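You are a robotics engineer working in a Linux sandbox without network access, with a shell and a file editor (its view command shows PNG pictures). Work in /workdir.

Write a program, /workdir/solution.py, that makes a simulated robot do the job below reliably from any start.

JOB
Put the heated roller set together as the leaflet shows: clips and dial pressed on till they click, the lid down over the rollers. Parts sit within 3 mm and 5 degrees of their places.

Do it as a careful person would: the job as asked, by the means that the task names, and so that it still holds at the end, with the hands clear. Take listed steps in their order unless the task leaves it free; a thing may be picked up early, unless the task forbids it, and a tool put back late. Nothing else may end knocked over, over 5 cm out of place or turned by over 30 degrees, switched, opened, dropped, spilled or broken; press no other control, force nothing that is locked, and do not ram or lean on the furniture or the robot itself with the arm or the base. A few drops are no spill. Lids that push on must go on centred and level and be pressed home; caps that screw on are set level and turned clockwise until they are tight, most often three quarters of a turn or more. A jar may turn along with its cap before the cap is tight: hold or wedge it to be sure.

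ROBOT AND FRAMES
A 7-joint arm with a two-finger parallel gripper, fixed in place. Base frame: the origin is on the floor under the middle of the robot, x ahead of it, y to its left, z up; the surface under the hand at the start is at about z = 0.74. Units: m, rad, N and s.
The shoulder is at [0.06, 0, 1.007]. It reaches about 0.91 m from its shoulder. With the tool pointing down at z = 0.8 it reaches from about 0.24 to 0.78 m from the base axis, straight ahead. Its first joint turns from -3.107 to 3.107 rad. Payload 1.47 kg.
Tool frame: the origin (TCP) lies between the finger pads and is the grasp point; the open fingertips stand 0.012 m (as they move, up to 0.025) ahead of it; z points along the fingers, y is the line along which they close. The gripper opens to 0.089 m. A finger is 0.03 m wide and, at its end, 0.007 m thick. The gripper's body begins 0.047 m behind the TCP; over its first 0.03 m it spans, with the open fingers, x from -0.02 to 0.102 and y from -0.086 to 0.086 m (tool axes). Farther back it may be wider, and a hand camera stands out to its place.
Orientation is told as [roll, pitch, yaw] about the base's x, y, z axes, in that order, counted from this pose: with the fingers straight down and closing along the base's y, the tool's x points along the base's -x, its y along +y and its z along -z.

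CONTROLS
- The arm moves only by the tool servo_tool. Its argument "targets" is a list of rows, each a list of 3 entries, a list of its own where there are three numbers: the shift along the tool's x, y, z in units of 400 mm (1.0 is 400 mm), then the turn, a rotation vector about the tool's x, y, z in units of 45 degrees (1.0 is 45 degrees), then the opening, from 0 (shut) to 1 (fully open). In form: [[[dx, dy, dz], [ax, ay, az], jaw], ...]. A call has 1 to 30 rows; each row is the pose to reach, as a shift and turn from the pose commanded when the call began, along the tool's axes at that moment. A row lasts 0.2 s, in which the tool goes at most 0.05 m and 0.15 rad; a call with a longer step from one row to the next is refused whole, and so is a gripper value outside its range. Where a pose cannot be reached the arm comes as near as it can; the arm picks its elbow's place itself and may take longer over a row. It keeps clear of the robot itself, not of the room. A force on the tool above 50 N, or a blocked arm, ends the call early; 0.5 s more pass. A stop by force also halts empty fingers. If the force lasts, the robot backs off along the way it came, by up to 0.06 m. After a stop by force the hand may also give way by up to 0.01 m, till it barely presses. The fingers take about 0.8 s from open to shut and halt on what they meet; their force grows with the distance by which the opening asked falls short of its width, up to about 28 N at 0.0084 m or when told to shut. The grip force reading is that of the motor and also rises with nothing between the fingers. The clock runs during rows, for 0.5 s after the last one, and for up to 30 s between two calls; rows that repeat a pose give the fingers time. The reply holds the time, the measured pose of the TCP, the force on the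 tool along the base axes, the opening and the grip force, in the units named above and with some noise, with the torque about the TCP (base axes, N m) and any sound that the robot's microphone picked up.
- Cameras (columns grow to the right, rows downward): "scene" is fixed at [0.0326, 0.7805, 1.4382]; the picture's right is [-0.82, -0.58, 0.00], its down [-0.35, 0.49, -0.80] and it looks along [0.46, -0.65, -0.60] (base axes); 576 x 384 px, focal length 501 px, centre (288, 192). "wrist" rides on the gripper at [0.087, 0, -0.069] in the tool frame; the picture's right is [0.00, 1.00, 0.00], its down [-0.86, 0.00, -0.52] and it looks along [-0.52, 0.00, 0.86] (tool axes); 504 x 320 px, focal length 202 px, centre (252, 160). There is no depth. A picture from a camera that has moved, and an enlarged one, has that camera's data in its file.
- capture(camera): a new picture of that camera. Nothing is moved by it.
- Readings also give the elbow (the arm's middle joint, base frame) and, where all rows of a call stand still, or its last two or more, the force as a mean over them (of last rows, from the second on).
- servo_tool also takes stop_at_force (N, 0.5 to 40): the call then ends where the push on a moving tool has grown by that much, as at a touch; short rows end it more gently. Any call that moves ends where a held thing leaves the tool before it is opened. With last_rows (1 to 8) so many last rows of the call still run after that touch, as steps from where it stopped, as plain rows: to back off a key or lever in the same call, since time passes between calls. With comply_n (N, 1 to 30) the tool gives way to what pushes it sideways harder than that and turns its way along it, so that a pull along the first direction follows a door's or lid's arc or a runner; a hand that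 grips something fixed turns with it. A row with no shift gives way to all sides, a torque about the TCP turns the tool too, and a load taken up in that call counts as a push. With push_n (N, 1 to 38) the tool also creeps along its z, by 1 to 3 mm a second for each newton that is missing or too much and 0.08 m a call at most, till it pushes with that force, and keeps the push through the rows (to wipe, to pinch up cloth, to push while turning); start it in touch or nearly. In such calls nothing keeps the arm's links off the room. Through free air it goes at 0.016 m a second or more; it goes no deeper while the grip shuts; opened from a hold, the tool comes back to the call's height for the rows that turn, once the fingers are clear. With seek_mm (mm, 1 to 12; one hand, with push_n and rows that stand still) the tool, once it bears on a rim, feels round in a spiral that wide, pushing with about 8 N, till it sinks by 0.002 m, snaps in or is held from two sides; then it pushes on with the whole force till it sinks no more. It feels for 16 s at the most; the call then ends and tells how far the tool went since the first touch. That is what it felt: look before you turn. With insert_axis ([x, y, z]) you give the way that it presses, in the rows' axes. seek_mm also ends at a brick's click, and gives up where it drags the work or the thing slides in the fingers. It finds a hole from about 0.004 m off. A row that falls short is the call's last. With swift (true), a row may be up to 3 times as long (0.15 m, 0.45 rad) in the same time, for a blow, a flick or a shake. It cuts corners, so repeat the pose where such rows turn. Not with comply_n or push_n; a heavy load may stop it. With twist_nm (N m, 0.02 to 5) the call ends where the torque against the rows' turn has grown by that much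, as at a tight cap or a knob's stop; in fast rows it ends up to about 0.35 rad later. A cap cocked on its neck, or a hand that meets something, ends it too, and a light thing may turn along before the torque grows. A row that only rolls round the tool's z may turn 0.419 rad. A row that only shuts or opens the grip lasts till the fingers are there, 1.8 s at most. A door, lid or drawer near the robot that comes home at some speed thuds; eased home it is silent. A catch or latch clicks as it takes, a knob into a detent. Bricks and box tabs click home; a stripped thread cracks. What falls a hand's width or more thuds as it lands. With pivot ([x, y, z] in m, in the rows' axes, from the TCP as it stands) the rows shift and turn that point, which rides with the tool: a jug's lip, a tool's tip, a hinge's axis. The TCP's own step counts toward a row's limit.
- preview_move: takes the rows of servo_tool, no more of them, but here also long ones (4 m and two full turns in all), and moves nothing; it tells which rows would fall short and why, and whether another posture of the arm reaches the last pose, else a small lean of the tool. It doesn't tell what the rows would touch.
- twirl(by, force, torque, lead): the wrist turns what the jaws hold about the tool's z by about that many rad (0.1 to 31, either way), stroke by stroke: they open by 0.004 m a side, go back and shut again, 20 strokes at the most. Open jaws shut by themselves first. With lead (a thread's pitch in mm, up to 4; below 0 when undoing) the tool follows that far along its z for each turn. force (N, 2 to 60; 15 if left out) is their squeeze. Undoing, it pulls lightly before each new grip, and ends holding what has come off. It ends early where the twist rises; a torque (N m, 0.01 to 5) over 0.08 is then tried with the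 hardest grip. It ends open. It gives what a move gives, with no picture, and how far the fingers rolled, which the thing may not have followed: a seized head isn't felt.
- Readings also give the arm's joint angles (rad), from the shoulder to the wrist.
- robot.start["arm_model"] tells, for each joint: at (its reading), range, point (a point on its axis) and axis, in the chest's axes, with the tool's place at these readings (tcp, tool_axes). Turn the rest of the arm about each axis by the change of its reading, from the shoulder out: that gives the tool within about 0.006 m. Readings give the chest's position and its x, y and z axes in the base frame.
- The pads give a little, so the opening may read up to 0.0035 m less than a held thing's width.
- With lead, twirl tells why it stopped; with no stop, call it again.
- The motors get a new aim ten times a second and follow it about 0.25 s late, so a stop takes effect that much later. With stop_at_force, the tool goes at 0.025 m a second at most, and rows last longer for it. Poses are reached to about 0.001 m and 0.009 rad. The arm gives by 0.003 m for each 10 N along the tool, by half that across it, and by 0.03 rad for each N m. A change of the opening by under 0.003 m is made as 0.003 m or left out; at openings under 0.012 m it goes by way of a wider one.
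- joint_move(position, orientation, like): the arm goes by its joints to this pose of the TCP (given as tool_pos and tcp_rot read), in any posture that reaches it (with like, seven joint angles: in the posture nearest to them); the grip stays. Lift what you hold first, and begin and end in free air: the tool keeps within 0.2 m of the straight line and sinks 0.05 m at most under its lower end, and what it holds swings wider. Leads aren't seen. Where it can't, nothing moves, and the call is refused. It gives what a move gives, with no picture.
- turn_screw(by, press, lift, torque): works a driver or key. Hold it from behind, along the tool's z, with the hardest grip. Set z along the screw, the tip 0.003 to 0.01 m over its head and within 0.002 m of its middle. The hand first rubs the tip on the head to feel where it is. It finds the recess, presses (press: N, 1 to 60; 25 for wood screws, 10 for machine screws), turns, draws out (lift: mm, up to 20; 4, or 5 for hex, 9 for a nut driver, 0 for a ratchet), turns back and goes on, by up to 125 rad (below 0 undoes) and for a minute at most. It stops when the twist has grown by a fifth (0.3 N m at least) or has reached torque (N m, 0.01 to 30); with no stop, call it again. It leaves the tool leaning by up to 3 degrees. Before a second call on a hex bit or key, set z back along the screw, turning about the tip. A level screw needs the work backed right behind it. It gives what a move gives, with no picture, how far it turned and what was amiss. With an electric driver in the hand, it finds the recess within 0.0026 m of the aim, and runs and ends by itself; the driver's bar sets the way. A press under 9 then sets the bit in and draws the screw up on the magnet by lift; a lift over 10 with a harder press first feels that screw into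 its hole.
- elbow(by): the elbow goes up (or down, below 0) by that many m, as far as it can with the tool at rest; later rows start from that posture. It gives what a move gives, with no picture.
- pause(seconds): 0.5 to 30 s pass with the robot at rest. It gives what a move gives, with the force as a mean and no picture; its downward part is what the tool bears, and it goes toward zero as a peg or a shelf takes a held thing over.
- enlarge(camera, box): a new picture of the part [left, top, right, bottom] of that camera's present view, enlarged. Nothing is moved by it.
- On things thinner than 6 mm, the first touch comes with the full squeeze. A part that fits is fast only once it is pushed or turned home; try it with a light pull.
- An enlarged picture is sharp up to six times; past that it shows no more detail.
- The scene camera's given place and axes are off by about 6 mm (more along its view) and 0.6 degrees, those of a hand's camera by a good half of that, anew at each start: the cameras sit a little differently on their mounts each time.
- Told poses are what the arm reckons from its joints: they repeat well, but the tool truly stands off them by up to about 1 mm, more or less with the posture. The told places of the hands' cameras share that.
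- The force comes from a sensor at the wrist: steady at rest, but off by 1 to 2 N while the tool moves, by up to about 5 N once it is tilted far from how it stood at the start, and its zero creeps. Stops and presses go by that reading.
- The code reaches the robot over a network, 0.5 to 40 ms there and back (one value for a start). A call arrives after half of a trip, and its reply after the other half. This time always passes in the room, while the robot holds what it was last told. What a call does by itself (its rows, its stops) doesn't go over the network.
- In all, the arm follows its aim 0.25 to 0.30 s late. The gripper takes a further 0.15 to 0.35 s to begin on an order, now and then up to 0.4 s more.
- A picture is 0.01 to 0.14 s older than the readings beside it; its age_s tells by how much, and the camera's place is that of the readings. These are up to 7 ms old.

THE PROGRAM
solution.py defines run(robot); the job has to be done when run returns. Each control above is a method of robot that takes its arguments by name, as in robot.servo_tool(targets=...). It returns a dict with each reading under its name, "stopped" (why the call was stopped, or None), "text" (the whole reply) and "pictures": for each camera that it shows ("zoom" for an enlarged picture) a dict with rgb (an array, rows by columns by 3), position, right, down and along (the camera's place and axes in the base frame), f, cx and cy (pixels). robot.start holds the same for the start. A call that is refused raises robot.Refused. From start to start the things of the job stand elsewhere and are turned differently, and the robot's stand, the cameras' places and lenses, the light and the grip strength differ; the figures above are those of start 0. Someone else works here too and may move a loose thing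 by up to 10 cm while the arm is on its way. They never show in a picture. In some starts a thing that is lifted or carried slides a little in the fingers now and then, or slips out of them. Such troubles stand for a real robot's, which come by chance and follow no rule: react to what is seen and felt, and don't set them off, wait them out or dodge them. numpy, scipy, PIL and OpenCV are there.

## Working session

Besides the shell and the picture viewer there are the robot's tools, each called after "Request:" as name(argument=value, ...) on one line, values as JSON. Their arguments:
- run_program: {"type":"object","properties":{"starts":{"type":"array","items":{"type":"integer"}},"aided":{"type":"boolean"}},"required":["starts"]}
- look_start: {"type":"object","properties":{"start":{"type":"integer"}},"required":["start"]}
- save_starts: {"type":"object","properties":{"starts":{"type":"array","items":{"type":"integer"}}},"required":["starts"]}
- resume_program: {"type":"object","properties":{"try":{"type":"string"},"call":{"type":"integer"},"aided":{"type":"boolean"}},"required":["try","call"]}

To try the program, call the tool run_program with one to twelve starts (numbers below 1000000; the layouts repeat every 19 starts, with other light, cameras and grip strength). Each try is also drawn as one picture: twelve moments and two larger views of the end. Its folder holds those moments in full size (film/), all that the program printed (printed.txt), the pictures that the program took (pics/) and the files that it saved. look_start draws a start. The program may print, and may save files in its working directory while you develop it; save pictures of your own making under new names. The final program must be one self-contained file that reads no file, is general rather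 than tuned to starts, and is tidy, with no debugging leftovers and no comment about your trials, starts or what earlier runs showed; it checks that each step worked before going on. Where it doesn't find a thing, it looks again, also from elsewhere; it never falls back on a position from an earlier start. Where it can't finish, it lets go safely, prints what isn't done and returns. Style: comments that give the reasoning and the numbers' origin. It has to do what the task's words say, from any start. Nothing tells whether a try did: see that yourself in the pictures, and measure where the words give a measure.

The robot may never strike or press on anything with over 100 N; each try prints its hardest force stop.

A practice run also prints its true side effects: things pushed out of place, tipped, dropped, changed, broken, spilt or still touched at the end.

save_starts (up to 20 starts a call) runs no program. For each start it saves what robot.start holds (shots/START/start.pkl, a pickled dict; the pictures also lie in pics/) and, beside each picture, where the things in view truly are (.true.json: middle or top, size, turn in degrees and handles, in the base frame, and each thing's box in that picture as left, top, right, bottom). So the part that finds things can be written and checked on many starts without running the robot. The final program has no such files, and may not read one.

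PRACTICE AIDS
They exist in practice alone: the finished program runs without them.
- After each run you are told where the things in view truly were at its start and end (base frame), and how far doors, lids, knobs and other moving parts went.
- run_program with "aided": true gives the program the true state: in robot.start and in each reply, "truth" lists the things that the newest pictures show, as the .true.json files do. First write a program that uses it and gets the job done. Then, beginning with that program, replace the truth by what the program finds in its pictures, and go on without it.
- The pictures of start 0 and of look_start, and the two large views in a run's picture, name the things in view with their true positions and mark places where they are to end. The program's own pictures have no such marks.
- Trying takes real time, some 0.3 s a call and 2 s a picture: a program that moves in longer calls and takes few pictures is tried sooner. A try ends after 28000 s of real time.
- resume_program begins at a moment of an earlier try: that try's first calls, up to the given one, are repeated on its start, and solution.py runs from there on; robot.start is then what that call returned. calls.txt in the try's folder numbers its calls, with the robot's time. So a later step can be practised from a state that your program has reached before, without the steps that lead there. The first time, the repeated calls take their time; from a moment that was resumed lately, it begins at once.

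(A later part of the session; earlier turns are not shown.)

```bash
cd /workdir && cat src/10_head.py src/20_arm.py src/25_things.py
```

```text
"""Put the heated roller set together as its leaflet shows."""
import collections
import copy
import functools
import itertools

import cv2
import numpy as np
from scipy.optimize import least_squares
from scipy.spatial.transform import Rotation

rad = np.radians
UP = np.array([0.0, 0.0, 1.0])


class Trouble(Exception):
    """A step did not go as planned; the caller looks again and starts the step anew."""


# ---------------------------------------------------------------- poses

def unit(v):
    return v / np.maximum(np.linalg.norm(v, axis=-1, keepdims=True), 1e-12)


def turn(v):
    """Rotation matrix of a rotation vector."""
    x, y, z = v
    a = np.sqrt(x * x + y * y + z * z)
    if a < 1e-12:
        return np.eye(3)
    K = np.array([[0, -z, y], [z, 0, -x], [-y, x, 0]]) / a
    return np.eye(3) + np.sin(a) * K + (1 - np.cos(a)) * K @ K


def turn_of(R):
    return Rotation.from_matrix(R).as_rotvec()


def yawed(a):
    return turn((0, 0, a))


def wrap(a):
    return (a + np.pi) % (2 * np.pi) - np.pi


class Pose:
    """A rigid motion: pose(points) carries points over, a @ b chains two; either may be a stack of poses."""

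    def __init__(self, p=(0, 0, 0), R=None):
        self.p = np.array(p, float)
        self.R = np.eye(3) if R is None else R

    def __call__(self, points):
        return np.asarray(points) @ self.R.T + self.p

    def __matmul__(self, other):
        return Pose(self.p + (self.R @ other.p[..., None])[..., 0], self.R @ other.R)

    def inv(self):
        return Pose(-self.R.T @ self.p, self.R.T)

    def local(self, points):
        return (np.asarray(points) - self.p) @ self.R

    def shifted(self, by):
        return Pose(self.p + by, self.R)

    def raised(self, by):
        return self.shifted(by * UP)

    @property
    def yaw(self):
        return np.arctan2(self.R[..., 1, 0], self.R[..., 0, 0])


def stack(poses):
    return Pose(np.reshape([pose.p for pose in poses], (-1, 3)), np.reshape([pose.R for pose in poses], (-1, 3, 3)))


def tool_axes(azimuth, lean):
    """The tool with its camera toward the azimuth, the fingers leaning that way (camera on top) by lean."""
    return yawed(azimuth) @ turn((0, -lean, 0)) @ np.diag([1.0, -1.0, -1.0])


# ---------------------------------------------------------------- the arm

FULL_OPENING = 0.089
HEADROOM = 0.125                                # the tallest thing, the lid on its board, is 0.110 m high
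TOOL_AT_ZERO = np.diag([-1.0, 1.0, -1.0])       # the tool's axes at roll = pitch = yaw = 0
CAMERA = Pose((0.087, 0, -0.069),               # the hand camera on the tool: columns right, down, along
              np.array([[0, -0.8544, -0.5196], [1, 0, 0], [0, -0.5196, 0.8544]]))
LOOK_DOWN = np.arctan2(0.5196, 0.8544)          # the lean at which that camera looks straight down


class Kinematics:
    """The arm model that the robot gives at the start."""

    def __init__(self, start):
        model = start["arm_model"]
        chest = Pose(start["chest position"], np.array(start["chest axes"]).T)
        self.at = np.array(model["at"])
        self.low, self.high = np.array(model["range"]).T
        self.points = chest(model["point"])
        self.axes = unit(np.array(model["axis"]) @ chest.R.T)
        self.tool = chest @ Pose(model["tcp"], Rotation.from_matrix(np.array(model["tool_axes"]).T).as_matrix())
        self.shoulder = self.points[1]

    def forward(self, q):
        """The tool's pose, and a point on each joint's axis with that axis."""
        R, t = np.eye(3), np.zeros(3)
        points, axes = np.empty((7, 3)), np.empty((7, 3))
        for i in range(7):
            points[i], axes[i] = R @ self.points[i] + t, R @ self.axes[i]
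            R = R @ turn(self.axes[i] * (q[i] - self.at[i]))
            t = points[i] - R @ self.points[i]
        return Pose(t, R) @ self.tool, points, axes

    def wrist(self, tool):
        """The point of the tool's axis, 0.247 m behind the TCP, that the last joint turns in; from the shoulder."""
        return tool.p - 0.247 * tool.R[..., 2] - self.shoulder

    def stretch(self, tool):
        """Least distance from the shoulder to the wrist joint, which lies 0.076 m aside of that point."""
        wrist = self.wrist(tool)
        along = (wrist * tool.R[..., 2]).sum(-1)
        return np.hypot(np.sqrt(np.abs((wrist ** 2).sum(-1) - along ** 2)) - 0.076, along)

    def reaches(self, tool):
        """Upper arm and forearm add up to 0.649 m; the elbow is kept from locking and from folding up."""
        return np.abs(self.stretch(tool) - 0.428) < 0.208

    def drawn_in(self, tool):
        """The pose, moved level toward the shoulder as far as it takes to bring it within reach."""
        while self.stretch(tool) > 0.642:
            tool = tool.shifted(-0.002 * unit(self.wrist(tool) * (1, 1, 0)))
        return tool

    def solve(self, tool, spare=0.2):
        """Joint angles for a tool pose, with the elbow up and so many rad to spare at the joints' ends; or None."""
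        if self.stretch(tool) > 0.643:
            return None
        wrist = self.wrist(tool)
        q = np.array([np.arctan2(wrist[1], wrist[0]), 0.2, 0, 1.8, 0, 1.2, 0])
        q[6] = np.clip(turn_of(self.forward(q)[0].R.T @ tool.R)[2], -2.7, 2.7)
        for step in range(70):
            now, points, axes = self.forward(q)
            miss = np.r_[tool.p - now.p, 0.3 * turn_of(tool.R @ now.R.T)]
            if step > 5 and np.linalg.norm(miss) < 3e-4:
                return q
            J = np.vstack([np.cross(axes, now.p - points).T, 0.3 * axes.T])
            back = J.T @ np.linalg.inv(J @ J.T + 1e-4 * np.eye(6))
            dq = back @ miss
            if step < 15:                       # the spare freedom goes into keeping the elbow on top
                dq += (np.eye(7) - back @ J)[:, 2] * -q[2]
            q = np.clip(q + dq * min(1, 0.4 / max(np.abs(dq).max(), 1e-9)), self.low + spare, self.high - spare)
        return None


class Arm:
    """Moves in base-frame poses, on top of the robot's rows."""

    def __init__(self, robot):
        self.robot = robot
        self.kin = Kinematics(robot.start)
        self.clicked = False                    # stays set once a click is heard, till the caller clears it
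        self.held = None                        # the thing in the fingers, in tool axes
        self.note(robot.start)
        self.aim = self.pose                    # rows count from the pose last commanded, not the one read
        self.jaw = self.opening
        self.table = 0.74                       # as told; it is measured along with the camera's mount
        self.headroom = HEADROOM
        self.relief = None                      # gives lower heights for travel, while all things' places are known
        self.tare = self.force                  # the force reading in free air
        self.target = self.pose                 # where it last set out for

    def note(self, reply):
        self.pose = Pose(reply["tool_pos"], Rotation.from_euler("xyz", reply["tcp_rot"]).as_matrix() @ TOOL_AT_ZERO)
        self.q = np.array(reply["joint angles"])
        self.opening = reply["opening"]
        self.force = np.array(reply["ft_force"])
        self.stopped = reply["stopped"]
        self.clicked |= any(word in str(reply.get("heard", "")) for word in ("snap", "click"))

    def follow(self, poses, jaw=None, **options):
        """Run through the poses, one a row. False if the robot stopped on the way."""
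        if jaw is not None:
            self.jaw = float(np.clip(jaw, 0, FULL_OPENING))
        for first in range(0, len(poses), 30):
            batch = poses[first:first + 30]
            steps = [self.aim.inv() @ pose for pose in batch]
            rows = [[(s.p / 0.4).tolist(), (turn_of(s.R) / rad(45)).tolist(), self.jaw / FULL_OPENING] for s in steps]
            self.note(self.robot.servo_tool(targets=rows, **options))
            self.aim = self.pose if self.stopped else batch[-1]
            if "left the tool" in str(self.stopped):
                self.drop()
                if not options:                 # nothing was held: the tips came off a thing that they pressed on
                    return self.move(poses[-1], 0.025)
            if self.stopped:
                return False
        return True

    def drop(self):
        """The fingers are found empty."""
        lost, self.held = self.held, None
        if lost:
            raise Trouble(f"the {lost.kind.name} slipped out of the fingers")

    def line(self, goal, step=0.04, start=None):
        """Rows on the straight way to the goal, within the limits of 0.05 m and 0.15 rad a row."""
        start = start or self.aim
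        spin = turn_of(start.R.T @ goal.R)
        n = int(max(1, np.ceil(np.linalg.norm(goal.p - start.p) / step), np.ceil(np.linalg.norm(spin) / 0.13)))
        return [Pose(start.p + (goal.p - start.p) * k / n, start.R @ turn(spin * k / n)) for k in range(1, n + 1)]

    def move(self, goal, step=0.04, rest=0, **options):
        return self.follow(self.line(goal, step) + [goal] * rest, **options)

    def grip(self, opening):
        self.follow([self.aim], jaw=opening)

    def settle(self):
        """A call returns while the tool still creeps, and a picture is older than its readings: wait for rest."""
        for _ in range(4):
            before = self.pose
            self.note(self.robot.pause(seconds=0.5))
            if np.linalg.norm(self.pose.p - before.p) < 0.0007:
                break
        self.aim = self.pose                    # in free air; this takes out what stops and sag have left
        self.tare = self.force

    def at(self, goal):
        """Whether the tool got there; poses are reached to about 1 mm and 0.01 rad."""
        miss = goal.inv() @ self.pose
        return np.linalg.norm(miss.p) < 0.004 and np.linalg.norm(turn_of(miss.R)) < 0.04

    def hover(self, tool, high=False):
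        """The pose over this one at which the hand, and what it holds, clear all on the table."""
        points, least = hand_at(tool, 0.02), self.table + self.headroom
        if self.held:
            points = np.vstack([points, tool(self.held.corners()), tool((0, 0, -0.26)) + 0.08 * BALL])      # with the wrist
            if self.relief and not high:
                least = self.relief(points)
        return self.kin.drawn_in(tool.raised(max(0, (least - points[:, 2]).max())))

    def rise(self):
        """Straight up to the height for travel."""
        goal = self.hover(self.aim)
        if np.linalg.norm(goal.p - self.aim.p) > 0.003:
            rows = [self.kin.drawn_in(row) for row in self.line(goal, 0.025)]
            if not self.follow(rows):
                raise Trouble(f"stopped on the way up ({self.stopped})")

    def lower(self, goal, jaw=None):
        """Over the goal first, then straight down to it through free air, and to rest there."""
        over = Pose((*goal.p[:2], max(self.aim.p[2], goal.p[2])), goal.R)
        rows = self.line(self.kin.drawn_in(over), 0.025) + [self.kin.drawn_in(over)]
        if not self.follow(rows + [self.kin.drawn_in(row) for row in self.line(goal, 0.02, over)], jaw):
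            raise Trouble(f"stopped on the way down ({self.stopped})")
        self.settle()
        if not self.at(goal):
            raise Trouble("the arm falls short of the pose")

    def feel(self, goal, force, **options):
        """Over the goal, then down to it slowly till something pushes back. True if nothing did."""
        over = Pose((*goal.p[:2], self.aim.p[2]), goal.R)
        return self.follow(self.line(over) + self.line(goal, 0.004, over), stop_at_force=force, **options)

    def seek(self):
        """What is held bears on a rim: feel round for the hole and sink into it. Returns where the tool would
        stand without the side load that this leaves; the arm gives by 0.15 mm for each newton of it."""
        self.follow([self.aim] * 2, seek_mm=4, push_n=9, insert_axis=(-UP @ self.aim.R).tolist())
        self.aim = self.pose
        return self.pose.p[:2] + 0.00015 * (self.force - self.tare)[:2]

    def push(self, home, force):
        """Push toward the pose home, harder in stages, till something clicks, the force is reached or the tool
        slides 4 mm past. Returns the greatest force. The arm gives by 0.3 to 1 mm a newton and drifts outward
        by a fifth of that; aiming inward keeps the push straight."""
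        way = 0.2 * unit((self.kin.shoulder - home.p) * (1, 1, 0)) - UP
        aim, felt = Pose((*home.p[:2], self.pose.p[2]), home.R), [0]
        while not self.clicked and felt[-1] < force and len(felt) < 14 and self.pose.p[2] > home.p[2] - 0.004:
            aim = aim.shifted(way * max(0.0004 * (force - felt[-1]), 0.002))
            if not self.move(aim, 0.003):
                break
            felt.append((self.force - self.tare)[2])
        self.move(Pose((*home.p[:2], self.pose.p[2]), home.R))
        return max(felt)

    def travel(self, goal, jaw=None):
        """Go to a goal at travelling height, the way that the tool takes when the joints run evenly: that keeps
        them off their ends. Where this way sags, or with a part in hand, the tool is led along over it in rows."""
        self.target = goal
        self.rise()
        if jaw is not None and abs(jaw - self.jaw) > 0.001:
            self.grip(jaw)
        q = self.kin.solve(goal)
        if q is None:
            raise Trouble("no posture reaches the pose")
        n = int(np.ceil(max(np.linalg.norm(goal.p - self.aim.p) / 0.03, np.abs(q - self.q).max() / 0.1, 2)))
        way = [self.kin.forward(self.q + (q - self.q) * k / n)[0] for k in range(1, n)]
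        over = [self.hover(pose) for pose in way]
        if self.held or max(high.p[2] - low.p[2] for high, low in zip(over, way)) > 0.005 or not self.swing(goal, q):
            rows, heights = [self.aim], stack(over).p[:, 2]
            for k, pose in enumerate(over):     # it climbs a row early and sinks a row late, by 0.02 m a row
                height = (heights - 0.02 * np.maximum(np.abs(np.arange(n - 1) - k) - 1, 0)).max()
                rows += self.line(self.kin.drawn_in(pose.raised(height - heights[k])), 0.048, rows[-1])
            if not self.follow(rows[1:] + self.line(goal, 0.03, rows[-1])):
                raise Trouble(f"stopped on the way ({self.stopped})")
            if np.abs(self.q - q).max() > 0.8:  # the elbow has wandered; by its joints the tool may sag 0.05 m
                high = self.kin.drawn_in(self.hover(goal, True).raised(0.06))
                self.move(high)
                self.swing(high, q)
                self.move(goal)
        if not self.at(goal):
            self.settle()
            if not (self.move(goal, rest=1) and self.at(goal)):
                raise Trouble("the arm falls short of the pose")

    def swing(self, goal, q):
        """Go by the joints, into the posture nearest to q. False if the robot declines."""
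        angles = Rotation.from_matrix(goal.R @ TOOL_AT_ZERO).as_euler("xyz")
< truncated lines 324-336 >
...-------- the things, as measured in close pictures
# A part's frame has its origin in the middle of its foot and z up its axis. A clip's gap faces its -y, the
# dial's pointer its +y. The warmer's origin lies on the table under the middle of its plate, with +y toward
# its back. The leaflet has gaps to the front and the pointer to the back: every part takes the warmer's yaw.

BOARD_HALVES = ((0.155, 0.135), (0.11, 0.135))  # the two boards that most of the parts lie on
BOARD, RIM = 0.008, 0.002                       # their thickness, and what their rim adds
DECK, PLATE, POST_TOP = 0.038, 0.046, 0.092     # heights on the warmer
PLATE_HALF = (0.117, 0.066)
PLATE_BOX = ((-0.117, -0.066, 0), (0.117, 0.066, PLATE))
POSTS = [(x, 0.034, 0.011) for x in (-0.078, 0, 0.078)] + [(x, -0.034, 0.008) for x in (-0.087, -0.029, 0.029, 0.087)]
BODY = ((-0.125, -0.118, 0), (0.125, 0.073, DECK))
SPINDLE = np.array([0.085, -0.094, DECK])
SPINDLE_LENGTH = 0.009
DOTS = np.array([SPINDLE + (-0.0167 * np.sin(a), 0.0167 * np.cos(a), 0.0006) for a in rad(40) * np.arange(-3, 4)])
FLANGE = 0.004                                  # a roller's foot, on which its clip comes to rest
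HALF_GAP = rad(51)
LID_HALF, LID_TOP = (0.121, 0.070), 0.080
SPACING = 0.002                                 # between the points of an outline


def arc(radius, z, half=np.pi, at=(0, 0)):
    """Points and tangents of a circle, or of the part within half of the +y direction."""
    n = max(12, int(2 * half * radius / SPACING))
    a = half * (2 * (np.arange(n) + 0.5) / n - 1)
    points = np.c_[at[0] + radius * np.sin(a), at[1] + radius * np.cos(a), np.full(n, z)]
    return np.hstack([points, np.c_[np.cos(a), -np.sin(a), np.zeros(n)]])


def segment(a, b, spacing=SPACING):
    a, b = np.array(a, float), np.array(b, float)
    n = max(2, int(np.linalg.norm(b - a) / spacing))
    return np.hstack([a + (b - a) * (np.arange(n)[:, None] + 0.5) / n, np.tile(unit(b - a), (n, 1))])


def rectangle(half, z):
    """A level rectangle's sides, without the rounded corners."""
    x, y = half
    return np.vstack([segment((-x + 0.005, s * y, z), (x - 0.005, s * y, z), 0.004) for s in (-1, 1)]
                     + [segment((s * x, -y + 0.005, z), (s * x, y - 0.005, z), 0.004) for s in (-1, 1)])


def ring(radius, z, n=24):
    a = np.arange(n) * 2 * np.pi / n
    return np.c_[radius * np.cos(a), radius * np.sin(a), np.full(n, z)]


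def box_corners(low, high):
    return np.array(list(itertools.product(*zip(low, high))), float)


def box_distance(points, low, high):
    d = np.maximum(np.asarray(low) - points, points - np.asarray(high))
    x, y, z = np.moveaxis(d, -1, 0)
    return np.linalg.norm(np.maximum(d, 0), axis=-1) + np.minimum(np.maximum(np.maximum(x, y), z), 0)


def cylinder_distance(points, radius, z0, z1):
    out = np.hypot(points[..., 0], points[..., 1]) - radius
    over = np.maximum(z0 - points[..., 2], points[..., 2] - z1)
    return np.hypot(np.maximum(out, 0), np.maximum(over, 0)) + np.minimum(np.maximum(out, over), 0)


def through_tube(points, eye, radius):
    """Where the lines from the points (0) to the eye (1) enter and leave an endless tube round z."""
    d = eye - points
    a = np.maximum((d[:, :2] ** 2).sum(1), 1e-12)
    b = (points[:, :2] * d[:, :2]).sum(1)
    root = b * b - a * ((points[:, :2] ** 2).sum(1) - radius ** 2)
    half = np.sqrt(np.maximum(root, 0))
    return np.where(root > 0, (-b - half) / a, 9), np.where(root > 0, (-b + half) / a, 9)


def through_slab(start, end, low, high):
    d = np.where(np.abs(end - start) < 1e-9, 1e-9, end - start)
    a, b = (low - start) / d, (high - start) / d
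    return np.minimum(a, b), np.maximum(a, b)


class Kind:
    """A shape turned about z: solids (radius, from z, to z), with the edges that show on it."""
    colour = None
    wall = (0, 0)                               # the stretch of z that fingers can hold
    half_arc = np.pi
    twins = [Pose()]                            # the ways to turn it that serve as well

    def __init__(self, name, solids, edges):
        self.name, self.solids, self.edges = name, solids, np.vstack(edges)
        self.radius = solids[0][0] if solids else 0
        self.height = max([s[2] for s in solids], default=0)
        self.extent = np.hypot(self.radius + 0.003, self.height / 2)       # no point lies farther from the middle
        self.pieces = [np.vstack([ring(r, a), ring(r, b)]) for r, a, b in solids]
        self.over = Pose((0, 0, self.height), turn((0, np.pi, 0)))          # turns it end for end

    def corners(self):
        """Points whose hull holds all of it."""
        return np.vstack(self.pieces)

    def outline(self, eye):
        """Edges as rows of point and tangent, with the two lines where the wall turns away from the eye."""
        rows = [self.edges]
        distance = np.hypot(eye[0], eye[1])
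        if self.wall[1] and distance > self.radius * 1.5:
            for side in (-1, 1):
                a = wrap(np.arctan2(eye[0], eye[1]) + side * np.arccos(self.radius / distance))
                if abs(a) <= self.half_arc:
                    x, y = self.radius * np.sin(a), self.radius * np.cos(a)
                    rows.append(segment((x, y, self.wall[0]), (x, y, self.wall[1])))
        return np.vstack(rows)

    def hides(self, points, eye):
        """Which points it hides from the eye; it counts as 0.2 mm smaller, so as not to hide its own skin."""
        hidden = np.zeros(len(points), bool)
        for radius, z0, z1 in self.solids:
            a, b = through_tube(points, eye, radius - 0.0002)
            c, d = through_slab(points[:, 2], eye[2], z0 + 0.0002, z1 - 0.0002)
            hidden |= np.maximum(np.maximum(a, c), 0) < np.minimum(np.minimum(b, d), 1)
        return hidden

    def distance(self, points):
        return np.min([cylinder_distance(points, *solid) for solid in self.solids], 0)


class Roller(Kind):
    def __init__(self, name, radius, disc, colour):
        super().__init__(name, [(radius, 0, 0.058), (radius - 0.002, 0, 0.060), (radius + 0.003, 0, FLANGE)],
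                         [arc(disc, 0.060), arc(radius - 0.002, 0.060), arc(radius, 0.058), arc(radius, FLANGE)])
        self.colour, self.wall = colour, (FLANGE, 0.058)
        self.pieces = [np.vstack([ring(radius, FLANGE), ring(radius, 0.058), ring(radius - 0.002, 0.060)])]
        self.corners = np.vstack(self.pieces + [ring(radius + 0.003, 0)])
        self.twins = [Pose(R=yawed(a)) for a in rad(np.arange(0, 360, 15))]
        self.disc = ring(disc, 0.060)           # white, so it is no part of the coloured silhouette
        self.crown = ring((disc + radius) / 2, 0.059)       # the coloured ring round it


class Clip(Kind):
    """Its two ends look alike, but it clicks with only one of them down. Till one end has been tried, either will
    do; after that the clip is of the kind .tried, whose frame has the other end for its foot."""

    def __init__(self, name, radius, colour):
        length, inner = 0.044, radius - 0.0026
        self.half_arc = half = np.pi - HALF_GAP
        lips = [(s * r * np.sin(half), r * np.cos(half)) for s in (-1, 1) for r in (inner, radius)]
        super().__init__(name, [(radius, 0, length)],
                         [arc(r, z, half) for r in (inner, radius) for z in (0, length)]
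                         + [segment((x, y, 0), (x, y, length)) for x, y in lips])
        self.colour, self.wall = colour, (0, length)
        a = np.linspace(-half, half, 13)
        self.pieces = [np.array([(r * np.sin(b), r * np.cos(b), z) for b in a[k:k + 2] for r in (inner, radius)
                                 for z in (0, length)]) for k in range(12)]
        self.tried = copy.copy(self)
        self.twins = [Pose(), self.over]

    def hides(self, points, eye):
        hidden = np.zeros(len(points), bool)
        for radius in (self.radius - 0.0004, self.radius - 0.0022):
            for t in through_tube(points, eye, radius):
                x, y, z = (points + t[:, None] * (eye - points)).T
                hidden |= ((t > 0) & (t < 1) & (z > 0.0002) & (z < self.height - 0.0002)
                           & (np.abs(np.arctan2(x, y)) < self.half_arc - 0.02))
        return hidden

    def distance(self, points):
        return np.maximum(super().distance(points), -self.radius * np.cos(HALF_GAP) - points[..., 1])


class Lid(Kind):
    """Held by its knob, which is the turned solid; the box is see-through and hides nothing."""

    def __init__(self):
        outer, inner = rectangle((0.1204, 0.0694), 0.0796), rectangle((0.1175, 0.0665), 0.0766)     # the top's edges
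        super().__init__("lid", [(0.012, LID_TOP, 0.102)], [outer, inner, arc(0.0118, 0.102)])
        self.wall = (LID_TOP, 0.102)
        self.box = ((-LID_HALF[0], -LID_HALF[1], 0), LID_HALF + (LID_TOP,))
        self.pieces.append(box_corners(*self.box))
        self.twins = [Pose(), Pose(R=yawed(np.pi))]
        self.extent = 0.15
        self.feet = rectangle((0.118, 0.0673), 0), rectangle(LID_HALF, 0)

    def outline(self, eye):
        """Of each wall's foot, the edge on the eye's side shows."""
        rows = [super().outline(eye)]
        for foot, side in zip(self.feet, (-1, 1)):
            outward = np.sign(foot[:, :2]) * (1 - np.abs(foot[:, 3:5]))
            rows.append(foot[side * ((eye[:2] - foot[:, :2]) * outward).sum(1) > 0.01])
        return np.vstack(rows)

    def distance(self, points):
        return np.minimum(super().distance(points), box_distance(points, *self.box))


class Dial(Kind):
    def __init__(self):
        super().__init__("dial", [(0.013, 0, 0.0165), (0.0115, 0, 0.018)],
                         [arc(0.0115, 0.018), arc(0.013, 0.0165), arc(0.013, 0), arc(0.0035, 0)]
                         + [segment((x, 0.0035, 0.0182), (x, 0.0105, 0.0182), 0.0007) for x in (-0.0006, 0.0006)])
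        self.wall = (0, 0.0165)


class Warmer(Kind):
    """The base with its posts, and with the parts that sit on it (things in its own frame)."""

    def __init__(self, fitted=()):
        super().__init__("warmer", [], [rectangle(PLATE_HALF, PLATE - 0.0005)])
        self.pieces = [box_corners(*BODY), box_corners(*PLATE_BOX)]
        self.members = list(fitted)
        for x, y, r in POSTS:
            post = Kind("post", [(r, PLATE, POST_TOP - 0.002), (r - 0.002, PLATE, POST_TOP)], [arc(r - 0.002, POST_TOP)])
            self.members.append(Thing(post, Pose((x, y, 0))))

    def outline(self, eye):
        rows = [self.edges]
        for thing in self.members:
            own = thing.kind.outline(thing.pose.local(eye))
            rows.append(np.hstack([thing.pose(own[:, :3]), own[:, 3:] @ thing.pose.R.T]))
        return np.vstack(rows)

    def hides(self, points, eye):
        enter, leave = through_slab(points, eye, *np.array(BODY))
        body = np.maximum(enter.max(1), 0.001) < np.minimum(leave.min(1), 1)
        return np.any([body] + [thing.hides(points, eye) for thing in self.members], 0)

    def distance(self, points):
        return np.min([box_distance(points, *BODY), box_distance(points, *PLATE_BOX)]
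                      + [thing.distance(points) for thing in self.members], 0)


DIAL, LID = Dial(), Lid()
LARGE_ROLLER = Roller("large roller", 0.018, 0.011, "purple")
SMALL_ROLLER = Roller("small roller", 0.013, 0.008, "pink")
LARGE_CLIP = Clip("large clip", 0.0209, "purple")
SMALL_CLIP = Clip("small clip", 0.0159, "pink")


class Seat:
    """Where a part belongs, in the warmer's frame. It meets its post, spindle or roller at the height mouth."""

    def __init__(self, kind, at, mouth, clicks=False):
        self.kind, self.pose, self.mouth, self.clicks = kind, Pose(at), mouth, clicks

    def takes(self, kind):
        return kind.name == self.kind.name


STEPS = [[Seat(DIAL, SPINDLE + 0.001 * UP, DECK + SPINDLE_LENGTH, True)],       # in the leaflet's order
         [Seat(LARGE_ROLLER if y > 0 else SMALL_ROLLER, (x, y, PLATE), POST_TOP) for x, y, _ in POSTS],
         [Seat(LARGE_CLIP if y > 0 else SMALL_CLIP, (x, y, PLATE + FLANGE), PLATE + 0.060, True) for x, y, _ in POSTS],
         [Seat(LID, (0, 0, DECK), PLATE + 0.060)]]
_, ROLLER_SEATS, CLIP_SEATS, _ = STEPS


class Thing:
    """A kind at a pose."""

    def __init__(self, kind, pose, quality=1.0):
        self.kind, self.pose, self.quality, self.support = kind, pose, quality, 0

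    @property
    def middle(self):
        return self.pose((0, 0, self.kind.height / 2))

    @property
    def stance(self):
        """1 on its foot, -1 on its head, 0 lying."""
        return int(np.sign(self.pose.R[2, 2])) * (abs(self.pose.R[2, 2]) > np.cos(rad(30)))

    def corners(self):
        return self.pose(self.kind.corners)

    def distance(self, points):
        return self.kind.distance(self.pose.local(points))

    def hides(self, points, eye):
        return self.kind.hides(self.pose.local(points), self.pose.local(eye))


BARE_WARMER = Warmer()


# ---------------------------------------------------------------- the hand

PAD_HALF, PAD_LENGTH = 0.0155, 0.040


def fingertip(opening):
    """How far the fingertips stand ahead of the TCP: they swing on links of 0.0575 m."""
    return 0.025 - 0.0575 + np.sqrt(0.0575 ** 2 - ((opening - 0.016) / 2) ** 2)


def finger_boxes(opening):
    """Pad, backing, joint and knuckles of both fingers, in tool axes."""
    t, y = fingertip(opening), opening / 2
    one = [(PAD_HALF, y, y + 0.007, t - PAD_LENGTH, t), (0.008, y, y + 0.0135, t - PAD_LENGTH, t - 0.008),
           (0.015, y, y + 0.016, t - 0.052, t - PAD_LENGTH), (0.015, min(y, 0.014), y + 0.030, t - 0.066, t - 0.050),
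           (0.008, y, y + 0.047, t - 0.090, t - 0.060)]
    return [((-x, min(s * a, s * b), z0), (x, max(s * a, s * b), z1)) for x, a, b, z0, z1 in one for s in (-1, 1)]


PALM = ((-0.024, -0.051, -0.080), (0.024, 0.051, -0.047))
BODY_BOXES = [PALM, ((-0.038, -0.051, -0.150), (0.038, 0.051, -0.080)),
              ((-0.057, -0.028, -0.120), (-0.030, 0.028, -0.082)),       # the box on the back of the hand
              ((0.072, -0.015, -0.098), (0.108, 0.015, -0.060)),         # the camera and its bracket
              ((0.035, -0.006, -0.125), (0.080, 0.006, -0.085)),
              ((-0.040, -0.040, -0.290), (0.040, 0.040, -0.150))]


def skin(box, step):
    """Points all over a box's faces."""
    low, high = np.array(box)
    points = np.array(list(itertools.product(*[np.linspace(a, b, int(np.ceil((b - a) / step)) + 1) for a, b in zip(low, high)])))
    return points[((points == low) | (points == high)).any(1)]


BALL = unit(skin(((-1, -1, -1), (1, 1, 1)), 0.5))       # directions all round


@functools.lru_cache(None)
def hand_skin(millimetres):
    """Points on the whole hand at that opening, in tool axes."""
    return np.vstack([skin(box, 0.007) for box in finger_boxes(millimetres / 1000)] + [skin(box, 0.016) for box in BODY_BOXES])


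def hand_at(tool, opening):
    return tool(hand_skin(round(opening * 1000)))
```

```bash
cd /workdir && tail -12 src/20_arm.py && cat src/30_view.py src/40_fit.py
```

```text
        """Go by the joints, into the posture nearest to q. False if the robot declines."""
        angles = Rotation.from_matrix(goal.R @ TOOL_AT_ZERO).as_euler("xyz")
        try:
            self.note(self.robot.joint_move(position=goal.p.tolist(), orientation=angles.tolist(), like=q.tolist()))
        except self.robot.Refused:
            return False
        self.aim = self.pose if self.stopped else goal
        if "left the tool" in str(self.stopped):
            self.drop()
        elif self.stopped:
            raise Trouble(f"stopped on the way ({self.stopped})")
        return not self.stopped


# ---------------------------------------------------------------- pictures

def sample(image, pixels, how=cv2.INTER_LINEAR):
    """The image at an array of pixels; 0 outside of it."""
    pixels = np.asarray(pixels, np.float32)
    flat = pixels.reshape(-1, 2)
    rows = np.zeros((-(-len(flat) // 1000) or 1, 1000, 2), np.float32)
    rows.reshape(-1, 2)[:len(flat)] = np.clip(flat, -100, 10000)
    out = cv2.remap(image, rows, None, how)
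    return out.reshape((-1,) + image.shape[2:])[:len(flat)].reshape(pixels.shape[:-1] + image.shape[2:])


def fill(mask, pixels, value):
    """Fill the convex hull of the pixels."""
    cv2.fillConvexPoly(mask, cv2.convexHull(np.round(np.clip(pixels, -20000, 20000) * 16).astype(np.int32)), value, shift=4)


def grow(mask, pixels):
    size = 2 * int(round(pixels)) + 1
    return cv2.dilate(mask.astype(np.uint8), cv2.getStructuringElement(cv2.MORPH_ELLIPSE, (size, size)))


def contrast(change):
    """The size of a change of colour. Hue counts double: shadows have none."""
    grey = change.mean(-1, keepdims=True)
    return np.sqrt(grey[..., 0] ** 2 + 4 * ((change - grey) ** 2).sum(-1))


class View:
    """A picture with its camera. Pixel coordinates are array indices."""

    def __init__(self, rgb, told, f, centre, mount, opening):
        self.rgb, self.told, self.f, self.centre, self.opening = rgb, told, f, np.array(centre), opening
        self.size = np.array(rgb.shape[1::-1])
        self.tool = told @ CAMERA.inv()
        self.smooth = cv2.GaussianBlur(rgb.astype(np.float32), (0, 0), 0.7)
        logs = np.log(self.smooth + 10)         # the 10 keeps the grain of dark places from counting as colour
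        self.chroma = logs[..., ::2] - logs[..., 1:2]       # red and blue, each against green
        self.grain = np.median(contrast(self.smooth[::4, 2::4] - self.smooth[::4, :-2:4])) * 0.8
        self.remount(mount)

    def remount(self, mount):
        """Set the camera's true place, and mark the pixels that the hand leaves open."""
        self.camera = self.told @ mount
        hand = np.zeros(self.rgb.shape[:2], np.uint8)
        for box in finger_boxes(self.opening) + [((-0.024, -0.051, -0.056), PALM[1])]:
            fill(hand, self.project(self.tool(box_corners(*box))), 1)
        self.open = grow(hand, 0.0007 * self.scale(self.tool.p)) == 0

    def project(self, points):
        d = self.camera.local(points)
        return self.centre + self.f * d[..., :2] / np.maximum(d[..., 2:], 1e-3)

    def onto(self, pixels, z):
        """Where the pixels' rays meet the level z."""
        xy = (np.asarray(pixels, float) - self.centre) / self.f
        rays = np.concatenate([xy, np.ones_like(xy[..., :1])], -1) @ self.camera.R.T
        return self.camera.p + rays * (z - self.camera.p[2]) / np.minimum(rays[..., 2:], -1e-3)

    def inside(self, pixels, rim=0):
        return ((pixels >= rim) & (pixels <= self.size - 1 - rim)).all(-1)

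    def sees(self, pixels):
        return sample(self.open.astype(np.uint8), pixels, cv2.INTER_NEAREST) > 0

    def scale(self, point):
        """Pixels to a metre at that point."""
        return self.f / max(self.camera.local(point)[2], 1e-3)


def stitch(tiles):
    """Join two rows of two tiles. Each has an exposure of its own, so they are matched along the seams."""
    (a, b), (c, d) = [[t.astype(np.float32) + 1 for t in row] for row in tiles]

    def ratio(one, other):
        return np.median(one.mean(0) / other.mean(0), axis=0)

    b *= ratio(a[:, -2:].swapaxes(0, 1), b[:, :2].swapaxes(0, 1))
    c *= ratio(a[-2:], c[:2])
    d *= np.sqrt(ratio(b[-2:], d[:2]) * ratio(c[:, -2:].swapaxes(0, 1), d[:, :2].swapaxes(0, 1)))
    return np.vstack([np.hstack([a, b]), np.hstack([c, d])]) - 1


class Eye:
    """The hand camera."""

    def __init__(self, arm):
        self.arm = arm
        self.mount = Pose()                     # how the camera truly sits, from where it is told to
        first = arm.robot.start["pictures"]["wrist"]
        self.f, self.centre = first["f"], np.array([first["cx"], first["cy"]])
        self.size = np.array(first["rgb"].shape[1::-1])

    def view(self, rgb, picture):
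        axes = Rotation.from_matrix(np.array([picture["right"], picture["down"], picture["along"]]).T).as_matrix()
        return View(rgb, Pose(picture["position"], axes), picture["f"], (picture["cx"] - 0.5, picture["cy"] - 0.5),
                    self.mount, self.arm.opening)

    def enlarged(self, corner, size):
        box = [int(v) for v in np.r_[corner, corner + size]]
        return self.arm.robot.enlarge(camera="wrist", box=box)["pictures"]["zoom"]

    def doubled(self):
        """The whole field at twice the resolution, from four enlargements."""
        self.arm.settle()
        half = self.size // 2
        tiles = [[self.enlarged(half * (i, j), half) for i in (0, 1)] for j in (0, 1)]
        return self.view(stitch([[t["rgb"] for t in row] for row in tiles]), tiles[0][0])

    def close(self, points):
        """The largest enlargement (sharp up to six times) that holds the points."""
        self.arm.settle()
        d = (self.arm.pose @ CAMERA @ self.mount).local(points)
        pixels = np.clip(self.centre + self.f * d[:, :2] / np.maximum(d[:, 2:], 1e-3), 0, self.size)
        low, high = pixels.min(0), pixels.max(0)
        size = np.round(self.size * np.clip(((high - low) / self.size).max(), 1 / 6, 1))
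        picture = self.enlarged(np.round(np.clip((low + high - size) / 2, 0, self.size - size)), size)
        return self.view(picture["rgb"], picture)


def cube(centre, half):
    return np.asarray(centre) + np.array(list(itertools.product((-1, 1), repeat=3))) * half


# ---------------------------------------------------------------- fitting shapes to pictures

def colour_masks(view, white):
    """Pink and purple pixels. Against the warmer's white plate, red + 0.6 blue (each the log of its share of
    green) is about 0 on wood, boards and greys in warm or cool light, 0.24 on the pale pink clips and more on
    the other parts; purple has more blue than red, pink less."""
    red, blue = np.moveaxis(view.chroma - white, -1, 0)
    tint = red + 0.6 * blue
    coloured = (tint > 0.125) & (red > 0.06) & (view.smooth.max(-1) > 28) & view.open
    purple = blue - red > 0.06
    return {"pink": coloured & ~purple, "purple": coloured & purple, "tint": tint}


def silhouette(thing, view, corner=(0, 0), size=None):
    """The thing's mask in the view, or in a window of it; of a roller, the coloured part."""
    mask = np.zeros((view.size if size is None else size)[::-1], np.uint8)
    for piece in thing.kind.pieces:
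        fill(mask, view.project(thing.pose(piece)) - corner, 1)
    if isinstance(thing.kind, Roller) and thing.pose.local(view.camera.p)[2] > thing.kind.height:
        fill(mask, view.project(thing.pose(thing.kind.disc)) - corner, 0)
    return mask


def visible_outline(thing, view, others=()):
    """The outline's points that the view shows: in the thing's frame, as pixels, and their normals."""
    eye = view.camera.p
    rows = thing.kind.outline(thing.pose.local(eye))
    points = thing.pose(rows[:, :3])
    pixels = view.project(points)
    keep = view.sees(pixels) & view.inside(pixels, 3) & ~thing.hides(points, eye)
    for other in others:
        keep &= ~other.hides(points, eye)
    along = unit(view.project(points + 1e-4 * rows[:, 3:] @ thing.pose.R.T) - pixels)
    return rows[keep, :3], pixels[keep], along[keep, ::-1] * (-1, 1)


def edge_strength(view, pixels, normals, offsets):
    """Contrast across the line at these offsets along each normal; 1 is the least that counts as an edge."""
    steps = np.r_[offsets[0] - 1, offsets[0] - 0.5, offsets, offsets[-1] + 0.5, offsets[-1] + 1]
    where = pixels[:, None] + steps[None, :, None] * normals[:, None]
    aside = (normals[:, ::-1] * (-1, 1))[:, None]
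    profile = sum(sample(view.smooth, where + k * aside) for k in (-2, -1, 0, 1, 2)) / 5
    least = np.maximum(0.025 * (profile.mean((1, 2))[:, None] + 40), 2 * view.grain)
    return contrast(profile[:, 4:] - profile[:, :-4]) / least


def find_edges(view, pixels, normals, reach):
    """For each pixel the offset of the likeliest edge within reach along its normal, and whether there is one."""
    n = int(np.ceil(reach * 2)) + 1
    offsets = np.arange(-n, n + 1) / 2
    strength = edge_strength(view, pixels, normals, offsets)
    before, here, after = strength[:, :-2], strength[:, 1:-1], strength[:, 2:]
    tops = np.where((here >= before) & (here >= after) & (here > 1), here, 0)
    best = (np.sqrt(tops) * np.exp(-0.5 * (offsets[1:-1] / reach) ** 2)).argmax(1)
    a, b, c, found = (x[np.arange(len(best)), best] for x in (before, here, after, tops))
    return offsets[1:-1][best] + 0.25 * (a - c) / np.minimum(a - 2 * b + c, -1e-9), found > 0


def find_borders(thing, view, mask, pixels, normals, reach):
    """Like find_edges, but only where the silhouette ends, and in a colour mask: slower to mislead."""
    own = silhouette(thing, view)
    step = max(1.5, 0.0008 * view.scale(thing.middle))
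    side = (sample(own, pixels - step * normals, cv2.INTER_NEAREST).astype(int)
            - sample(own, pixels + step * normals, cv2.INTER_NEAREST))
    offsets = np.arange(-int(reach) - 2, int(reach) + 3)
    where = pixels[:, None] + offsets[None, :, None] * normals[:, None]
    profile = sample(mask.astype(np.float32), where)
    fall = (profile[:, :-2] - profile[:, 2:]) * side[:, None] * view.sees(where[:, 2:]) * view.sees(where[:, :-2])
    best = (fall * np.exp(-0.5 * (offsets[1:-1] / reach) ** 2)).argmax(1)
    return offsets[1:-1][best].astype(float), fall[np.arange(len(best)), best] > 0.6


def fit(thing, views, spread, reaches, others=(), masks=None, axes=np.eye(3), expected=None):
    """Move the thing till its outline lies on the edges in the views.

    spread is how far it may be from the expected pose (else its present one): three shifts and three turns about
    its middle, along the given axes. reaches are the search widths of the rounds, in m; with masks, the rounds
    wider than 2 mm go by the colour's border. The support is the number of outline points that have found their
    edge, and the quality their share.
    """
    expected = Thing(thing.kind, expected or thing.pose)
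    thing = Thing(thing.kind, thing.pose, 0.0)
    frame = np.kron(np.eye(2), axes)
    stiffness = frame @ np.diag(1 / np.asarray(spread, float) ** 2) @ frame.T
    for reach in reaches:
        matches, shown = [], 0
        for k, view in enumerate(views):
            points, pixels, normals = visible_outline(thing, view, others)
            if len(points) < 5:
                continue
            scale = view.scale(thing.middle)
            if masks and reach > 0.002:
                offsets, found = find_borders(thing, view, masks[k], pixels, normals, reach * scale)
            else:
                offsets, found = find_edges(view, pixels, normals, max(1.5, reach * scale))
            noise = np.hypot(0.5, 0.0002 * scale)           # half a pixel, and 0.2 mm for shape and calibration
            matches.append((view, points[found], (pixels + offsets[:, None] * normals)[found], normals[found],
                            noise, max(noise, 0.3 * reach * scale)))
            shown += len(points)
        for _ in range(4):
            middle = thing.middle
            H = stiffness.copy()
            g = stiffness @ np.r_[expected.middle - middle, turn_of(expected.pose.R @ thing.pose.R.T)]
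            agreeing = 0
            for view, points, edges, normals, noise, slack in matches:
                world = thing.pose(points)
                d = view.camera.local(world)
                miss = ((edges - view.project(world)) * normals).sum(1)
                pull = np.c_[normals, -(normals * d[:, :2]).sum(1) / d[:, 2]] * view.f / d[:, 2:] @ view.camera.R.T
                J = np.hstack([pull, np.cross(world - middle, pull)])
                weight = 0.25 / noise ** 2 / (1 + (miss / slack) ** 2) ** 2     # neighbours share their errors
                H += J.T @ (J * weight[:, None])
                g += J.T @ (weight * miss)
                agreeing += (np.abs(miss) < 1.6 * noise).sum()
            step = np.linalg.solve(H, g)
            spin = turn(step[3:])
            thing.pose = Pose(middle + step[:3] + spin @ (thing.pose.p - middle), spin @ thing.pose.R)
        thing.quality, thing.support = agreeing / max(shown, 20), agreeing
    return thing


def level_grid(low, high, step, z):
    x, y = np.meshgrid(np.arange(low[0], high[0], step), np.arange(low[1], high[1], step), indexing="ij")
    return np.dstack([x, y, np.full_like(x, z)])


def blobs(mask):
    """Pixels (column, row) of each connected patch."""
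    count, labels, stats, _ = cv2.connectedComponentsWithStats(mask.astype(np.uint8))
    for k in range(1, count):
        left, top, width, height, _ = stats[k]
        yield np.argwhere(labels[top:top + height, left:left + width] == k)[:, ::-1] + (left, top)
```

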